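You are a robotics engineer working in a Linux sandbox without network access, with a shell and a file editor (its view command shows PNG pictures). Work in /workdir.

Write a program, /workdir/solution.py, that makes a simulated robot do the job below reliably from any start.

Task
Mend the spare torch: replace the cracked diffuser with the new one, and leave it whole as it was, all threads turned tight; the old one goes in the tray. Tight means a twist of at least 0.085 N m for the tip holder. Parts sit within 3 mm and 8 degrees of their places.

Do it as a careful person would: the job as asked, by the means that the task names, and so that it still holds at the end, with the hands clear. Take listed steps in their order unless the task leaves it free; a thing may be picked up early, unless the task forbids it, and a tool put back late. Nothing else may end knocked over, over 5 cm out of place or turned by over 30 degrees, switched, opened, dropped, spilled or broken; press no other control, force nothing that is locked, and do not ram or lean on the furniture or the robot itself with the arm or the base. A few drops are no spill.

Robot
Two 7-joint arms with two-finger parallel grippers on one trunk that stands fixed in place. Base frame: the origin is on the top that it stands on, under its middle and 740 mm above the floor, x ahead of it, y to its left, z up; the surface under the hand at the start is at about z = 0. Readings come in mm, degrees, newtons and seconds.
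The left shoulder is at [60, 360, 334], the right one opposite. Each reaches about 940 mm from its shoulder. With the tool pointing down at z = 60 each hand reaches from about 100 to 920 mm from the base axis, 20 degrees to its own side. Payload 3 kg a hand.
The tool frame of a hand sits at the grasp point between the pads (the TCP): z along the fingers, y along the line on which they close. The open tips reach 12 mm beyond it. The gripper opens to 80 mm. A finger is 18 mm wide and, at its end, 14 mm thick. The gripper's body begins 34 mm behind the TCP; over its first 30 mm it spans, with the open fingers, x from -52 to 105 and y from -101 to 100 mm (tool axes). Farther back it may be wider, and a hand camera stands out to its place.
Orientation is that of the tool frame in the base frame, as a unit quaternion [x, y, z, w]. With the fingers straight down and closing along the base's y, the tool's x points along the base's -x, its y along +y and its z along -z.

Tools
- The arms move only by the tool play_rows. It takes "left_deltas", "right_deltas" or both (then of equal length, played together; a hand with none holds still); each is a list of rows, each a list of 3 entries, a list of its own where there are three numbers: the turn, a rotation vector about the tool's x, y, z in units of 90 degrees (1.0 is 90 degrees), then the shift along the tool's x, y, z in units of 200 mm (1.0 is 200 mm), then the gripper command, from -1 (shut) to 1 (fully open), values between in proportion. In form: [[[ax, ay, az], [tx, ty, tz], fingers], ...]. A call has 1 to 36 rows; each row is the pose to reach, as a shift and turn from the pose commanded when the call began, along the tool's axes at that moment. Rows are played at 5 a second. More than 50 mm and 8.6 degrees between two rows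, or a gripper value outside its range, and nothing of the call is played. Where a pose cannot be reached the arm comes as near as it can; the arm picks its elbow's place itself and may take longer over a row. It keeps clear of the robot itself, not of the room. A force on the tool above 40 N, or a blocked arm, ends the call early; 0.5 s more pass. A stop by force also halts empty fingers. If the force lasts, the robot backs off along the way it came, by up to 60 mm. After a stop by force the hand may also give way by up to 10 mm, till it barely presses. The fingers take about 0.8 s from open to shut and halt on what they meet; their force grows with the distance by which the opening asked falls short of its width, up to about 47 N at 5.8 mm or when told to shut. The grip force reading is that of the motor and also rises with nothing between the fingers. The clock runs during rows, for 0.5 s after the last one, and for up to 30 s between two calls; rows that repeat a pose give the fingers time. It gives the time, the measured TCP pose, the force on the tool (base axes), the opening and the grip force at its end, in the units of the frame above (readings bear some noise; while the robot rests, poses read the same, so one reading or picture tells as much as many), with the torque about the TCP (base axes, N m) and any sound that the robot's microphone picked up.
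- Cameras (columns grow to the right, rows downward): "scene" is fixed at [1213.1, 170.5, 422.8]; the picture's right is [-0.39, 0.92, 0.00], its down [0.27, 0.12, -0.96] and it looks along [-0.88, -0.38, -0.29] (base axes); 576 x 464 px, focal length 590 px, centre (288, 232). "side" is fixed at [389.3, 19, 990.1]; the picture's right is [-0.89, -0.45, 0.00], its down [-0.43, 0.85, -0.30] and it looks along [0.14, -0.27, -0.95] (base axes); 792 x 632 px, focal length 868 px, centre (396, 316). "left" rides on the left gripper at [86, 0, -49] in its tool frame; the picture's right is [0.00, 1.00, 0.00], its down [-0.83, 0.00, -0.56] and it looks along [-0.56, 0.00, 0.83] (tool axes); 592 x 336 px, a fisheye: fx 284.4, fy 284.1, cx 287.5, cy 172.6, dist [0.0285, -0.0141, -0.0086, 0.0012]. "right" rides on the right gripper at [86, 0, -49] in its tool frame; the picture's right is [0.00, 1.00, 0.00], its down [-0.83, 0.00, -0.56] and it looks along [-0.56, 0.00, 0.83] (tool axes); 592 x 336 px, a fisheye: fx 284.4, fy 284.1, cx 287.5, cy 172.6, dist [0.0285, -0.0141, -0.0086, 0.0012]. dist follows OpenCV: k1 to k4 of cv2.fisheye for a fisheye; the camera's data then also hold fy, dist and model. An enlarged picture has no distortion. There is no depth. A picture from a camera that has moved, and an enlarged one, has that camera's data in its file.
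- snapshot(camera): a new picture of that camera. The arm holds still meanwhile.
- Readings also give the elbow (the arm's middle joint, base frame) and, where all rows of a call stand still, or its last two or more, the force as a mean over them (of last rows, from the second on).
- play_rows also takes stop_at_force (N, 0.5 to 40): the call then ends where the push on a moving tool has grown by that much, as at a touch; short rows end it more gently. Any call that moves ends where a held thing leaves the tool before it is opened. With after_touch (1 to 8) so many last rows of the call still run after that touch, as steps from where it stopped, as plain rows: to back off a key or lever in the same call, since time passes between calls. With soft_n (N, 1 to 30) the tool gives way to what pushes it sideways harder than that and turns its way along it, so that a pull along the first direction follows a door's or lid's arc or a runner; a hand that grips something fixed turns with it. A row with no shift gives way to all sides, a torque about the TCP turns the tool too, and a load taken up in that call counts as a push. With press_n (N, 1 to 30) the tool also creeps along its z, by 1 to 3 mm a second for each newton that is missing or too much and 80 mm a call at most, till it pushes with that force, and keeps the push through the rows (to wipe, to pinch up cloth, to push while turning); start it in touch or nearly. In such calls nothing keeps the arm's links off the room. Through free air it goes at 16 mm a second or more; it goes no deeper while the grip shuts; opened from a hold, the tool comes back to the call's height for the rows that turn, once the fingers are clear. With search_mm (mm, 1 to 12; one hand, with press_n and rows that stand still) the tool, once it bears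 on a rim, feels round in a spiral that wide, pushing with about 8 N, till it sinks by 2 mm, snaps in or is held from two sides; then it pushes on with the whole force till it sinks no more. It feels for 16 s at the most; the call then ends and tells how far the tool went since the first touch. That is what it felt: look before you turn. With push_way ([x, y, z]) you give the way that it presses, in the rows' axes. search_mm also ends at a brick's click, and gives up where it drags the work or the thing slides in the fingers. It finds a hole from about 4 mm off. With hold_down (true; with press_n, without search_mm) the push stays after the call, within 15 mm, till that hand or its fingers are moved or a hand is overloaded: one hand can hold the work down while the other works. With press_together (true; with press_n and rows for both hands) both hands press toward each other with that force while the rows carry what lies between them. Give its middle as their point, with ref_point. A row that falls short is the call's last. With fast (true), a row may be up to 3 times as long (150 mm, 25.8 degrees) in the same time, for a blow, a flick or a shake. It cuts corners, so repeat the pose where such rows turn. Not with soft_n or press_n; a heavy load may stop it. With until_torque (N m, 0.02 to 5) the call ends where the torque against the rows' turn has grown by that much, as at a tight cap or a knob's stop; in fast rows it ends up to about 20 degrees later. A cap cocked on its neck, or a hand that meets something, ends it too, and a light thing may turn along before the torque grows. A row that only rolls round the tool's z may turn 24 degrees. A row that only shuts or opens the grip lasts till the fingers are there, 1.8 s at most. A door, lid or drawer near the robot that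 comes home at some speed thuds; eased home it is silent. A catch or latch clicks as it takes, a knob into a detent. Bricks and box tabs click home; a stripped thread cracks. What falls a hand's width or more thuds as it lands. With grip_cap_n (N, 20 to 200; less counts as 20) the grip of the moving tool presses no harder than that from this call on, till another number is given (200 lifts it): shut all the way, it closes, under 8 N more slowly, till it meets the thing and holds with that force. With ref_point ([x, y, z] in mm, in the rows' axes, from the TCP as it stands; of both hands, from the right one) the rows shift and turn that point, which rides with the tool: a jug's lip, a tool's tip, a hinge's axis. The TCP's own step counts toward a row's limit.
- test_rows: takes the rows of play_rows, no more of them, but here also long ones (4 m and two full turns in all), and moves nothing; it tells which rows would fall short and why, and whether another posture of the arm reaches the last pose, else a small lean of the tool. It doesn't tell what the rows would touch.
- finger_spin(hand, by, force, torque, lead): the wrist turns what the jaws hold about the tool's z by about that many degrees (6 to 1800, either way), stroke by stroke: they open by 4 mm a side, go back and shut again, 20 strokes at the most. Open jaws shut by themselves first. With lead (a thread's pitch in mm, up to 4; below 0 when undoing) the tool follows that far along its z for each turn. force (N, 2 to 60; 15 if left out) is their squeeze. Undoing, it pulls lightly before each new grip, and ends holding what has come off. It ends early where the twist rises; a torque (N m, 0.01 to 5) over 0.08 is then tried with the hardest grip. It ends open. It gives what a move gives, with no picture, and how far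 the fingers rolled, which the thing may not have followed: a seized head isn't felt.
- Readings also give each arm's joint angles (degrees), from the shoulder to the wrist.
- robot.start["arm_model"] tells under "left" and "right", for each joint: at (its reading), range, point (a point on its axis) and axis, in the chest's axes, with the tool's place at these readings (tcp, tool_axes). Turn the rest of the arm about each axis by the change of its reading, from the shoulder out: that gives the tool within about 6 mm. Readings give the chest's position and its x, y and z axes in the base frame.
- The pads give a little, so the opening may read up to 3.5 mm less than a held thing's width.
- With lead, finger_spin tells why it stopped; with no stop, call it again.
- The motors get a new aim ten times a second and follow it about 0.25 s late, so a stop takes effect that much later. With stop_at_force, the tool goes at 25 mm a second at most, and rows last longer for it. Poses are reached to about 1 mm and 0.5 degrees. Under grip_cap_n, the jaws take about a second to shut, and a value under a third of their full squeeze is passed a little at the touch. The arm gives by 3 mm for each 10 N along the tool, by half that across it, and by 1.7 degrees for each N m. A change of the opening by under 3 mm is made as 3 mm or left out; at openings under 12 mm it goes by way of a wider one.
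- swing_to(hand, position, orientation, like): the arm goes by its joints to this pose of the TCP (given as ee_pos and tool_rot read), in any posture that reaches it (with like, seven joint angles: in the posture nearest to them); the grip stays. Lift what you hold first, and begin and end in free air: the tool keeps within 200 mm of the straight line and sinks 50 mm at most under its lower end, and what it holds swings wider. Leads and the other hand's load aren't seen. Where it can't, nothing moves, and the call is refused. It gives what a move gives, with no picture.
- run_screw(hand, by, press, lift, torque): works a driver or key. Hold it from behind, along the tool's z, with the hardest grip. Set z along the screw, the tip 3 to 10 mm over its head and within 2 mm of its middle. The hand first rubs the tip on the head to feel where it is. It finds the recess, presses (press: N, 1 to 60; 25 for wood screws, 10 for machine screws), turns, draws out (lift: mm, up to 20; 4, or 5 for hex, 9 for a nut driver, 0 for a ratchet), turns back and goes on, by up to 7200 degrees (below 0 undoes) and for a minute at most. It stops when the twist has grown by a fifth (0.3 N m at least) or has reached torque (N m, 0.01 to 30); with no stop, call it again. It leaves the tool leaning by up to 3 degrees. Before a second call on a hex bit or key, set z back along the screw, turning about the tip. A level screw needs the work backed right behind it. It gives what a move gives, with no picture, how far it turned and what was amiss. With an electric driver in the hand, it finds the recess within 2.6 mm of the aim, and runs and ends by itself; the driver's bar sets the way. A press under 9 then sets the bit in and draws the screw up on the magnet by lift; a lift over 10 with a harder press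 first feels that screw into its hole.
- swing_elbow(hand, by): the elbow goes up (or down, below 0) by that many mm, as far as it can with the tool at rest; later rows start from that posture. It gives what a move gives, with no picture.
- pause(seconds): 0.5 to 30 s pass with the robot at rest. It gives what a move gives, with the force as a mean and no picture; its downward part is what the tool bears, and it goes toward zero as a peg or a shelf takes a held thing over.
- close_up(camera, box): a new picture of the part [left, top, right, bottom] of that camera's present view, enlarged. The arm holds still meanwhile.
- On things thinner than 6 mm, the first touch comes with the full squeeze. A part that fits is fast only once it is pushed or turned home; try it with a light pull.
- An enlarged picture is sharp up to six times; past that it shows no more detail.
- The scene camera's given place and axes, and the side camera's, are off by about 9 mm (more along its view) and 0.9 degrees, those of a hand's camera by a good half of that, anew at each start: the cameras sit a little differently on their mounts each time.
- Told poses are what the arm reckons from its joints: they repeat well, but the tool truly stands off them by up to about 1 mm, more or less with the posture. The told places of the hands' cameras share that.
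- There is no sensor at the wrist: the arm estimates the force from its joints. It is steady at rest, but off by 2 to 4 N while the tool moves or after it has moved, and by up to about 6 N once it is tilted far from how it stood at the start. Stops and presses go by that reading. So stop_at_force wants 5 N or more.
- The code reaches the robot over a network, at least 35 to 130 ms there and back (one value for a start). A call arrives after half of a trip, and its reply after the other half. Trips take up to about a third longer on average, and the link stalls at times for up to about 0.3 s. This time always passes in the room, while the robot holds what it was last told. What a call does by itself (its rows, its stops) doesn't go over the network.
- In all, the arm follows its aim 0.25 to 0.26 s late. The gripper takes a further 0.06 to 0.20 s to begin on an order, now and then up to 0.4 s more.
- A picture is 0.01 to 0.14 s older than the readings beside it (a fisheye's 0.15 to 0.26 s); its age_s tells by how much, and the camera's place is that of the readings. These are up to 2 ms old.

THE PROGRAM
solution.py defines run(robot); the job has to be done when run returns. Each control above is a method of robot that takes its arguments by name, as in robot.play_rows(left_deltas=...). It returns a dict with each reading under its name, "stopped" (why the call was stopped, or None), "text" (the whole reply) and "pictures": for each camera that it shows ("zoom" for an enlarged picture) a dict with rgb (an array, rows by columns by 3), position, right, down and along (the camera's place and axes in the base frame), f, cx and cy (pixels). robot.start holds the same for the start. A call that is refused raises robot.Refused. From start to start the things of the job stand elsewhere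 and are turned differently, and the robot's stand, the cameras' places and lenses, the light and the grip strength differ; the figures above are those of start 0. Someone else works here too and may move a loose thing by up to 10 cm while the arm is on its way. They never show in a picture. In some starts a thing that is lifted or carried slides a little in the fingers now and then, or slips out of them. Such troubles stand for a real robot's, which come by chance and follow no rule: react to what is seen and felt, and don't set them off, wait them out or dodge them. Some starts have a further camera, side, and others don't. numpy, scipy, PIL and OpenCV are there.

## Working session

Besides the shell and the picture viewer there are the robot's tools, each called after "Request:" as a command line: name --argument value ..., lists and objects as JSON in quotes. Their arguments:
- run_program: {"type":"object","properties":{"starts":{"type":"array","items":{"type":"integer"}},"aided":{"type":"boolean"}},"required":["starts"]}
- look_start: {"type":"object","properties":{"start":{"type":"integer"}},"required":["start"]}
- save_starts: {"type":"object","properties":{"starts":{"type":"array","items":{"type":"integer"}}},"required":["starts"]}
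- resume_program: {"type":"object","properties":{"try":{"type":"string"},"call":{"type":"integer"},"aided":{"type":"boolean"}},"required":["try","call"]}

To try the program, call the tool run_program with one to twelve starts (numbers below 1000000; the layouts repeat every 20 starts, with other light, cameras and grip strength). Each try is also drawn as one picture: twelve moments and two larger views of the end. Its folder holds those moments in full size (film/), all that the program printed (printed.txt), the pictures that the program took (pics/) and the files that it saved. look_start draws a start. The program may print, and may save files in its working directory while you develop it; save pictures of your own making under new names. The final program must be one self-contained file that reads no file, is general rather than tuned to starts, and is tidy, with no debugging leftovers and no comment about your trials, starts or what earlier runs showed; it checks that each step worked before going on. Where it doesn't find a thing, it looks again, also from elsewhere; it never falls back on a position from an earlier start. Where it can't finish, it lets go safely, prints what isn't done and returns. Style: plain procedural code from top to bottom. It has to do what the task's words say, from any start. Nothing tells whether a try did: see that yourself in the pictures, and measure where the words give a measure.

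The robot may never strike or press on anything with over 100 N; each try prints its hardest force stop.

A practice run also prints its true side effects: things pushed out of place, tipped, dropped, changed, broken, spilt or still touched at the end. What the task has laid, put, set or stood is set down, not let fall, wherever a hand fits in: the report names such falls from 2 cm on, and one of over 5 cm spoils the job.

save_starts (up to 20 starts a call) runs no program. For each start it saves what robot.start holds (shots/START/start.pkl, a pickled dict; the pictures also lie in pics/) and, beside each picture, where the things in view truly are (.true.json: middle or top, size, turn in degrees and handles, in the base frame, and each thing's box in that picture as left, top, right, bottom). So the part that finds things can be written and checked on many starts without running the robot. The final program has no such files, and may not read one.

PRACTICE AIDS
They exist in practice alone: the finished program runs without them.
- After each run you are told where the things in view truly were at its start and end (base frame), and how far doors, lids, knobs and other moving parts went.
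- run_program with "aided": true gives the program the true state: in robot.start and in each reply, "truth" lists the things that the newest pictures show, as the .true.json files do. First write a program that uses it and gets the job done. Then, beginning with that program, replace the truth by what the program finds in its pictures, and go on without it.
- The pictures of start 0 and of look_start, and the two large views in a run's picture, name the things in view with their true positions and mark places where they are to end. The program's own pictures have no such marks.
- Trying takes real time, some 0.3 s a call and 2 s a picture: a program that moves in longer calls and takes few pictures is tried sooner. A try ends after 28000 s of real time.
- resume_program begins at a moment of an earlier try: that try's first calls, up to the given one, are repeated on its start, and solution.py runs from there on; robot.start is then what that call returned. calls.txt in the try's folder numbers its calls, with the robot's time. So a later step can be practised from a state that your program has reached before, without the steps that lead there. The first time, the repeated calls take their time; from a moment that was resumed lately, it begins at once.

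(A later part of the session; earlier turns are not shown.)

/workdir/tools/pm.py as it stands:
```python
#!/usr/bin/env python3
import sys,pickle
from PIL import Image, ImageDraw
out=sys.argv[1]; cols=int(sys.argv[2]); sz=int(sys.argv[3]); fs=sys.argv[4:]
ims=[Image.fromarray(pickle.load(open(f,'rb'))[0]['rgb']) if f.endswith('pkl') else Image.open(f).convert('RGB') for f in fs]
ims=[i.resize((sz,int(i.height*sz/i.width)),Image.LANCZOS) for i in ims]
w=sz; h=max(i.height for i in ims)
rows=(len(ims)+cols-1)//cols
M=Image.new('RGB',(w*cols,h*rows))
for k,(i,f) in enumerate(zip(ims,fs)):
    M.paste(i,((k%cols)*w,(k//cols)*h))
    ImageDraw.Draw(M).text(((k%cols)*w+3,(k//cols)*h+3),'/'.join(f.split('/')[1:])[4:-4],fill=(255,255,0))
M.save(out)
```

```bash
cd /workdir && awk '/> put_on/{f=1} f' runs/020_start9/log.txt | cut -c1-330 | head -50
```

```text
> put_on ['nozzle'] t=245.4 call=118
> locate ['nozzle'] t=245.4 call=118
  #119 play_rows t=260.5 p=[194.0, -6.5, 165.6] yaw=-89.8 z=[-0.32 -0.  ] F=[-0.2, -0.1, -1.0] Tz=0.14 o=42.9 g=0.1 q=[41, -10, 31, 157, 10, 32, -28]   
   fit046 nozzle (18, 18, 0, 0, 0, 0) -> [178.35   9.06   0.  ] ax [0. 0.] spin 0.0 match 0.27 (1.2s)
   wide047
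  #124 play_rows t=265.4 p=[163.4, 4.5, 165.4] yaw=-90.2 z=[ 0.32 -0.32] F=[1.7, -0.7, 0.4] Tz=0.16 o=42.9 g=0.1 q=[45, -14, 32, 161, 14, 31, -26]   
   fit048 nozzle (18, 18, 0, 0, 0, 0) -> [171.53   1.99   0.  ] ax [0. 0.] spin 0.0 match 0.33 (1.1s)
   fit049 nozzle (0, 15, 15, 180, 0, 0) -> [203.66  38.76  12.46] ax [-42.79 -38.11] spin 49.5 match 0.27 (7.1s)
  #127 play_rows t=278.5 p=[171.6, 1.7, 164.4] yaw=0.1 z=[-0.    0.23] F=[0.9, -0.4, -0.9] Tz=0.0 o=42.9 g=0.0 q=[30, -15, 47, 160, 21, 33, 58]   
   fit050 nozzle (4.5, 3, 29.4, 0, 16, 0) -> [210.26  38.55   0.35] ax [-43.93 -36.27] spin 41.9 match 0.24 (2.9s)
   fit051 nozzle (4.5, 3, 29.4, 0, 16, 0) -> [163.28  -1.04   5.11] ax [43.46 37.22] spin 41.7 match 0.26 (3.1s)
   fit052 nozzle (9, 9, 12, 0, 0, 0) -> [170.88   7.13  -1.31] ax [0. 0.] spin 0.0 match 0.29 (1.8s)
  #130 play_rows t=288.8 p=[171.4, 2.1, 251.2] yaw=-0.0 z=[0.   0.23] F=[1.0, 0.2, -1.8] Tz=0.14 o=42.9 g=0.1 q=[35, -30, 39, 155, 24, 51, 55]   
  #131 play_rows t=292.3 p=[444.2, 70.5, 328.7] yaw=-90.0 z=[ 0.08 -0.24] F=[0.4, 0.5, -0.9] Tz=0.27 o=42.9 g=0.0 q=[30, -11, 6, 132, 2, 59, -54]   
   wide053
  #134 play_rows t=296.2 p=[194.3, -12.8, 329.1] yaw=-89.9 z=[ 0.08 -0.08] F=[2.2, 1.6, -0.5] Tz=-0.01 o=42.9 g=0.0 q=[45, -29, 24, 146, 13, 62, -30]   
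  #135 play_rows t=298.8 p=[194.0, -11.9, 165.1] yaw=-90.0 z=[-0.32  0.  ] F=[1.6, 0.7, -0.5] Tz=0.19 o=42.9 g=0.1 q=[42, -9, 30, 157, 9, 32, -26]   
   fit054 nozzle (18, 18, 0, 0, 0, 0) -> [180.2    5.99   0.  ] ax [0. 0.] spin 0.0 match 0.29 (1.1s)
   wide055
  #140 play_rows t=303.7 p=[163.0, 1.8, 165.2] yaw=-90.0 z=[0.16 0.16] F=[0.5, -1.0, -0.5] Tz=0.02 o=42.9 g=0.0 q=[45, -13, 31, 160, 13, 32, -25]   
   fit056 nozzle (18, 18, 0, 0, 0, 0) -> [171.98  15.08   0.  ] ax [0. 0.] spin 0.0 match 0.31 (0.9s)
   fit057 nozzle (0, 15, 15, 180, 0, 0) -> [203.19  38.05  12.42] ax [-42.8  -38.09] spin 43.0 match 0.25 (6.1s)
  #143 play_rows t=315.5 p=[171.7, 15.5, 165.0] yaw=0.2 z=[ 0.   -0.23] F=[1.8, 0.3, -0.4] Tz=0.04 o=42.9 g=0.1 q=[32, -18, 44, 162, 23, 33, 56]   
   fit058 nozzle (4.5, 3, 29.4, 0, 16, 0) -> [211.23  38.55  -0.96] ax [-44.52 -34.49] spin 41.8 match 0.25 (3.0s)
   fit059 nozzle (4.5, 3, 29.4, 0, 16, 0) -> [162.43  -0.43   8.1 ] ax [43.53 37.12] spin 41.6 match 0.27 (3.2s)
   fit060 nozzle (9, 9, 12, 0, 0, 0) -> [171.9   11.22  -6.26] ax [0. 0.] spin 0.0 match 0.30 (2.3s)
  #146 play_rows t=326.5 p=[171.8, 15.3, 185.6] yaw=0.1 z=[-0.11  0.23] F=[0.3, -0.5, -0.6] Tz=0.08 o=42.9 g=0.1 q=[34, -22, 42, 161, 24, 38, 55]   
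  #147 play_rows t=330.4 p=[480.1, -82.2, 184.6] yaw=-90.3 z=[ 0.08 -0.08] F=[0.8, 0.8, 0.0] Tz=0.08 o=42.9 g=0.1 q=[18, 24, 30, 113, -16, 47, -33]   
  #148 play_rows t=332.1 p=[479.6, -81.5, 165.2] yaw=-89.7 z=[ 0.08 -0.08] F=[-0.2, 0.1, -0.7] Tz=0.1 o=42.9 g=0.0 q=[19, 26, 29, 114, -17, 45, -32] {'stop_at_force': 8}  
   fit061 nozzle (18, 18, 0, 0, 0, 0) -> [470.26 -68.82   0.  ] ax [0. 0.] spin 0.0 match 0.21 (0.9s)
   wide062
  #153 play_rows t=336.7 p=[479.5, -81.3, 185.3] yaw=-89.7 z=[ 0.08 -0.08] F=[1.3, 0.6, -3.5] Tz=-0.01 o=42.9 g=0.0 q=[18, 24, 30, 113, -16, 47, -33]   
  #154 play_rows t=337.6 p=[471.1, -66.8, 185.4] yaw=-90.2 z=[-0.08  0.41] F=[1.2, 0.6, -0.3] Tz=0.18 o=42.9 g=0.0 q=[17, 21, 31, 117, -15, 46, -34]   
  #155 play_rows t=338.8 p=[470.9, -67.9, 164.6] yaw=-90.2 z=[ 0.16 -0.  ] F=[0.3, 1.5, 0.0] Tz=0.09 o=42.9 g=0.1 q=[17, 23, 30, 117, -17, 43, -33]   
   fit063 nozzle (18, 18, 0, 0, 0, 0) -> [475.16 -55.08  10.  ] ax [0. 0.] spin 0.0 match 0.32 (1.0s)
   fit064 nozzle (0, 15, 15, 180, 0, 0) -> [476.46 -48.75  21.62] ax [-11.67 -56.07] spin 18.3 match 0.26 (6.8s)
  #158 play_rows t=349.1 p=[471.4, -67.8, 185.2] yaw=-89.7 z=[-0.4  -0.24] F=[0.9, 0.3, -0.3] Tz=-0.13 o=42.9 g=0.2 q=[16, 21, 31, 117, -14, 46, -34]   
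  #159 play_rows t=352.7 p=[474.6, -54.3, 185.1] yaw=-0.3 z=[ 0.11 -0.11] F=[0.6, 0.3, -2.1] Tz=-0.04 o=42.9 g=0.1 q=[28, 18, 17, 119, -8, 44, 50]   
  #160 play_rows t=354.6 p=[474.8, -55.7, 165.4] yaw=0.1 z=[ 0.11 -0.23] F=[0.7, 0.3, -0.4] Tz=0.29 o=42.9 g=0.1 q=[29, 20, 16, 119, -8, 42, 51] {'stop_at_force': 8}  
   fit065 nozzle (4.5, 3, 29.4, 0, 16, 0) -> [479.32 -40.28  40.11] ax [ -9.71 -55.24] spin 18.1 match 0.19 (3.6s)
   fit066 nozzle (4.5, 3, 29.4, 0, 16, 0) -> [ 464.15 -125.87   25.06] ax [ 9.36 55.49] spin 18.1 match 0.19 (3.6s)
   fit067 nozzle (9, 9, 12, 0, 0, 0) -> [477.35 -45.35  17.02] ax [0. 0.] spin 0.0 match 0.22 (2.0s)
  #163 play_rows t=366.3 p=[475.0, -56.0, 249.3] yaw=-0.0 z=[-0.11  0.34] F=[1.6, -0.2, -1.4] Tz=0.08 o=42.9 g=0.0 q=[28, 12, 18, 116, -5, 53, 49]   
  #164 play_rows t=369.9 p=[595.2, -59.8, 330.2] yaw=-89.8 z=[0. 0.] F=[-1.0, -0.4, -0.3] Tz=0.13 o=42.9 g=0.1 q=[18, 26, 25, 86, -11, 71, -45]   
   wide068
  #167 play_rows t=374.8 p=[207.6, -5.6, 331.0] yaw=-90.1 z=[-0.16  0.  ] F=[0.1, -0.7, -0.3] Tz=0.07 o=42.9 g=0.0 q=[30, -33, 35, 145, 20, 64, -39]   
  #168 play_rows t=377.4 p=[208.3, -6.3, 165.1] yaw=-90.1 z=[-0.08  0.08] F=[1.4, 0.7, -0.5] Tz=0.22 o=42.9 g=0.2 q=[23, -11, 48, 156, 16, 32, -34]   
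   fit069 nozzle (18, 18, 0, 0, 0, 0) -> [202.19  12.62   0.  ] ax [0. 0.] spin 0.0 match 0.24 (1.1s)
   wide070
  #173 play_rows t=382.1 p=[164.5, 2.2, 165.1] yaw=-90.2 z=[0. 0.] F=[2.1, 0.5, -1.1] Tz=0.07 o=42.9 g=0.1 q=[30, -16, 49, 160, 23, 33, -32]   
```

```bash
cd /workdir && awk '/PRACTICE DROP/{f=1} f' runs/020_start0/log.txt | cut -c1-330 | head -40
```

```text
  PRACTICE DROP of nozzle call 2 row 3/8
  #67 play_rows t=110.2 p=[426.2, -305.1, 145.6] yaw=-119.9 z=[-0.27  0.24] F=[-0.3, 0.6, 0.4] Tz=-0.1 o=0.0 g=36.3 q=[53, 52, 13, 68, -11, 62, -54]   
> recover [] t=110.2 call=67
  #69 play_rows t=113.0 p=[426.2, -305.1, 145.5] yaw=-120.0 z=[-0.27  0.24] F=[-0.3, 0.9, 0.2] Tz=-0.1 o=10.0 g=0.1 q=[53, 52, 13, 68, -11, 62, -54]   
  #70 play_rows t=114.8 p=[426.5, -305.0, 181.7] yaw=-119.9 z=[-0.21  0.14] F=[1.8, 0.0, 0.5] Tz=-0.16 o=10.0 g=0.0 q=[53, 49, 13, 68, -11, 65, -54]   
> locate ['nozzle'] t=114.8 call=70
  #71 play_rows t=116.9 p=[426.0, -305.4, 181.2] yaw=-90.0 z=[0.08 0.08] F=[0.2, 1.0, 0.4] Tz=0.0 o=42.9 g=0.1 q=[57, 48, 6, 68, -5, 64, -26]   
  #72 play_rows t=117.9 p=[426.9, -305.0, 164.9] yaw=-90.2 z=[0.08 0.08] F=[0.1, 1.0, 0.1] Tz=0.08 o=42.9 g=0.0 q=[57, 50, 6, 68, -6, 62, -26]   
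   fit023 nozzle (18, 18, 0, 0, 0, 0) -> [ 426.46 -314.74    0.  ] ax [0. 0.] spin 0.0 match 0.01 (1.2s)
   wide024
   fit025 nozzle (0, 15, 15, 180, 0, 0) -> [ 468.25 -304.93   12.52] ax [-57.3   -0.28] spin 0.2 match 0.00 (8.9s)
  #77 play_rows t=131.7 p=[425.7, -305.2, 250.4] yaw=-90.2 z=[0.08 0.08] F=[0.7, -1.4, 0.2] Tz=-0.21 o=42.9 g=0.0 q=[57, 45, 7, 64, -5, 72, -27]   
  #78 play_rows t=134.3 p=[395.3, -79.2, 329.6] yaw=-90.2 z=[-0.08 -0.24] F=[0.2, 1.8, 1.1] Tz=-0.3 o=42.9 g=0.1 q=[46, 1, 7, 118, 0, 61, -38]   
   wide026
  #81 play_rows t=137.8 p=[326.6, -251.7, 328.4] yaw=-90.2 z=[-0.16  0.  ] F=[2.0, 1.8, 0.8] Tz=-0.23 o=42.9 g=0.1 q=[58, 22, 10, 90, -4, 69, -21]   ['left hand out of reach, approached as far as the arm can: row 7 (row 7: the arm would meet the other arm; short by 18.0 mm and 0.0 degrees)']
> recover [] t=137.8 call=81
  #83 play_rows t=140.4 p=[326.7, -251.4, 328.6] yaw=-90.2 z=[-0.16  0.  ] F=[1.4, 1.3, 0.5] Tz=-0.24 o=42.9 g=0.1 q=[58, 22, 10, 90, -4, 69, -21]   
  #84 play_rows t=141.4 p=[326.8, -251.4, 334.5] yaw=-90.2 z=[-0.16  0.  ] F=[0.9, 0.4, 0.4] Tz=-0.41 o=42.9 g=0.1 q=[58, 21, 10, 90, -4, 70, -21]   ['left hand out of reach, approached as far as the arm can: row 2 (row 2: the arm would meet the other arm; short by 6.0 mm and 0.0 degrees)']
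> locate ['nozzle'] t=141.4 call=84
  #85 play_rows t=142.4 p=[326.8, -251.4, 334.4] yaw=-90.2 z=[-0.16  0.  ] F=[1.1, 0.0, 0.4] Tz=-0.41 o=42.9 g=0.0 q=[58, 21, 10, 90, -4, 70, -21]   
  #86 play_rows t=144.6 p=[394.2, -79.8, 331.4] yaw=-89.7 z=[0.4  0.08] F=[1.4, 1.5, 0.9] Tz=-0.05 o=42.9 g=0.1 q=[47, 1, 6, 118, 0, 61, -37]   
   wide027
  #89 play_rows t=148.3 p=[324.7, -251.7, 330.9] yaw=-89.9 z=[-0.24  0.08] F=[1.1, 0.1, 0.0] Tz=-0.02 o=42.9 g=0.0 q=[56, 22, 13, 90, -5, 69, -20]   ['left hand out of reach, approached as far as the arm can: row 7 (row 7: the arm would meet the other arm; short by 17.0 mm and 0.0 degrees)']
> recover [] t=148.3 call=89
  #91 play_rows t=150.9 p=[324.8, -251.5, 331.1] yaw=-89.9 z=[-0.16 -0.  ] F=[1.1, 0.3, 0.1] Tz=-0.02 o=42.9 g=0.1 q=[56, 22, 13, 90, -5, 69, -20]   
  #92 play_rows t=151.9 p=[324.7, -251.5, 339.1] yaw=-89.8 z=[-0.24 -0.08] F=[1.1, 0.1, -0.5] Tz=-0.16 o=42.9 g=0.0 q=[56, 21, 13, 89, -5, 70, -20]   ['left hand out of reach, approached as far as the arm can: row 2 (row 2: the arm would meet the other arm; short by 4.0 mm and 0.0 degrees)']
> locate ['nozzle'] t=151.9 call=92
  #93 play_rows t=152.9 p=[324.6, -251.5, 338.7] yaw=-89.8 z=[-0.16 -0.  ] F=[1.3, 0.3, -0.4] Tz=-0.15 o=42.9 g=0.0 q=[56, 21, 13, 89, -5, 70, -20]   
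  #94 play_rows t=155.1 p=[395.7, -80.2, 329.8] yaw=-89.8 z=[-0.24 -0.08] F=[0.9, -0.3, 1.2] Tz=-0.07 o=42.9 g=0.0 q=[44, 1, 8, 117, 0, 61, -37]   
   wide028
  #97 play_rows t=158.6 p=[324.6, -252.4, 329.9] yaw=-90.3 z=[ 0.4  -0.08] F=[0.8, 1.2, 1.3] Tz=-0.19 o=42.9 g=0.1 q=[57, 21, 11, 90, -5, 69, -21]   ['left hand out of reach, approached as far as the arm can: row 7 (row 7: the arm would meet the other arm; short by 17.0 mm and 0.0 degrees)']
> recover [] t=158.6 call=97
  #99 play_rows t=161.2 p=[324.7, -252.2, 330.1] yaw=-90.3 z=[ 0.4  -0.08] F=[0.6, 1.6, 1.0] Tz=-0.18 o=42.9 g=0.1 q=[57, 21, 11, 90, -5, 69, -21]   
  #100 play_rows t=162.2 p=[324.3, -251.9, 335.7] yaw=-90.3 z=[ 0.4  -0.08] F=[-0.2, 0.7, 0.0] Tz=-0.36 o=42.9 g=0.2 q=[57, 21, 12, 90, -5, 69, -21]   ['left hand out of reach, approached as far as the arm can: row 2 (row 2: the arm would meet the other arm; short by 6.0 mm and 0.0 degrees)']
> locate ['nozzle'] t=162.2 call=100
  #101 play_rows t=163.2 p=[324.3, -251.9, 335.7] yaw=-90.3 z=[ 0.4  -0.08] F=[-0.1, 1.0, 0.1] Tz=-0.36 o=42.9 g=0.1 q=[57, 21, 12, 90, -5, 69, -21]   
  #102 play_rows t=165.4 p=[394.9, -79.7, 330.1] yaw=-89.8 z=[-0.16 -0.  ] F=[0.5, 0.8, 0.6] Tz=-0.05 o=42.9 g=0.0 q=[46, 1, 7, 118, 0, 62, -37]   
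   wide029
  #105 play_rows t=169.0 p=[325.9, -251.4, 329.8] yaw=-89.8 z=[-0.16  0.16] F=[1.2, 0.3, 0.2] Tz=-0.21 o=42.9 g=0.0 q=[55, 22, 14, 90, -5, 69, -20]   ['left hand out of reach, approached as far as the arm can: row 7 (row 7: the arm would meet the other arm; short by 18.0 mm and 0.0 degrees)']
> recover [] t=169.0 call=105
```

View /workdir/runs/020_start30/film.png

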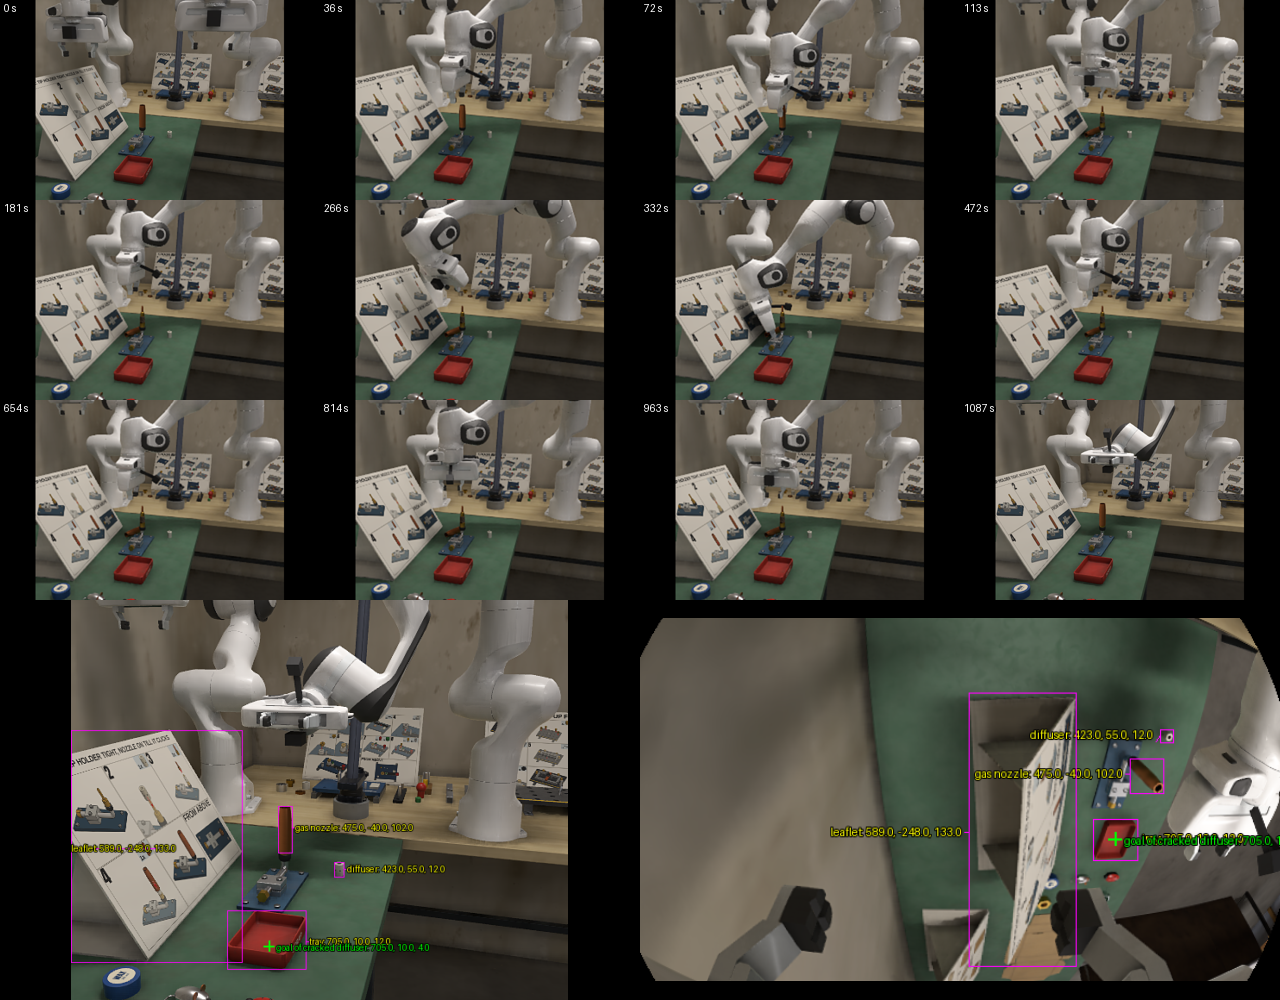

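```bash
cd /workdir && grep -n -B2 "> recover" runs/020_start9/log.txt | cut -c1-330 | sed -n 4,20p; grep -n -B3 "> recover" runs/015_start8/log.txt | cut -c1-330 | head -8; sed -n 40,50p runs/018_start20/calls.txt; python tools/pm.py /tmp/m.png 2 700 runs/020_start0/pics/000_side.png runs/020_start0/pics/000_scene.png runs/020_start0/pics/000_right.png runs/020_start9/f053_wide.jpg
```

```text
--
210-   fit095 nozzle (0, 0, 0, 0, 0, 0) -> [225.54  21.28  13.28] ax [-42.86 -38.03] spin 21.9 match 0.90 (0.3s)
211-  #225 play_rows t=525.9 p=[188.9, -11.8, 47.3] yaw=-138.5 z=[27.65 24.53] F=[3.1, 1.3, -0.2] Tz=0.29 o=42.9 g=0.1 q=[-80, -23, 163, 139, -35, 49, -25] {'stop_at_force': 7}  ["left hand out of reach, approached as far as the arm can: row 6 (row 6: the arm would meet the robot's body; short by 4.0 mm and 0.0 degrees)"]
212:> recover [] t=525.9 call=225
--
231-   fit102 nozzle (0, 0, 0, 0, 0, 0) -> [225.51  21.21  13.08] ax [-42.89 -37.98] spin 42.0 match 0.88 (0.2s)
232-  #244 play_rows t=575.9 p=[188.2, -11.5, 47.2] yaw=-138.7 z=[27.57 24.29] F=[2.4, 1.7, 1.1] Tz=0.04 o=42.9 g=0.1 q=[-81, -23, 164, 140, -36, 48, -25] {'stop_at_force': 7}  ["left hand out of reach, approached as far as the arm can: row 6 (row 6: the arm would meet the robot's body; short by 3.0 mm and 0.0 degrees)"]
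233:> recover [] t=575.9 call=244
--
252-   fit109 nozzle (0, 0, 0, 0, 0, 0) -> [225.34  21.25  11.83] ax [-42.86 -37.97] spin 46.9 match 0.89 (0.3s)
253-  #263 play_rows t=627.2 p=[188.8, -10.6, 42.1] yaw=-139.0 z=[27.79 24.37] F=[3.6, 1.3, 0.1] Tz=0.22 o=42.9 g=0.0 q=[-81, -24, 164, 139, -36, 48, -25] {'stop_at_force': 7}  ["left hand out of reach, approached as far as the arm can: row 8 (row 8: the arm would meet the robot's body; short by 3.0 mm and 0.0 degrees)"]
254:> recover [] t=627.2 call=263
--
273-   fit116 nozzle (0, 0, 0, 0, 0, 0) -> [225.6   21.14  11.51] ax [-42.86 -37.97] spin 49.8 match 0.88 (0.3s)
274-  #282 play_rows t=675.4 p=[188.5, -10.6, 46.2] yaw=-139.1 z=[28.04 24.23] F=[1.3, 1.8, 0.5] Tz=0.03 o=42.9 g=0.1 q=[-80, -23, 163, 140, -36, 48, -25] {'stop_at_force': 7}  ["left hand out of reach, approached as far as the arm can: row 7 (row 7: the arm would meet the robot's body; short by 4.0 mm and 0.0 degrees)"]
275:> recover [] t=675.4 call=282
--
248-< in hand [-0.77 -0.34 59.52] lean 0.3 moved 0.5
249-> insert [] t=533.4 call=199
250-  #200 play_rows t=537.8 p=[318.3, -49.0, 223.9] yaw=-120.1 z=[-0.1  -0.06] F=[-0.4, 0.5, -0.4] Tz=-0.16 o=0.0 g=27.6 q=[19, -3, 39, 138, 2, 44, -64]  stopped in row 8 (left hand): the held thing left the tool; the commanded pose is now the measured one ['heard: thud']
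251:> recover [] t=537.8 call=200
--
306-   fit058 nozzle (0, 1.5, 27, 0, 0, 0) -> [425.27 -43.83 118.09] ax [2.33 1.46] spin 24.5 match 0.60 (0.9s)
307-   fit059 nozzle (4.5, 0, 27, 0, 32, 0) -> [424.32 -48.19 102.52] ax [2.86 8.11] spin 24.8 match 0.52 (2.0s)
308-< in hand [40.93  0.   39.81] lean -46.6 moved 17.2
40 62.5 s play_rows
41 66.0 s play_rows
42 67.2 s play_rows
43 70.2 s play_rows
44 71.7 s pause
45 72.9 s play_rows
46 74.6 s play_rows
47 75.9 s play_rows
48 77.2 s play_rows
49 78.2 s pause
50 78.3 s close_up
```

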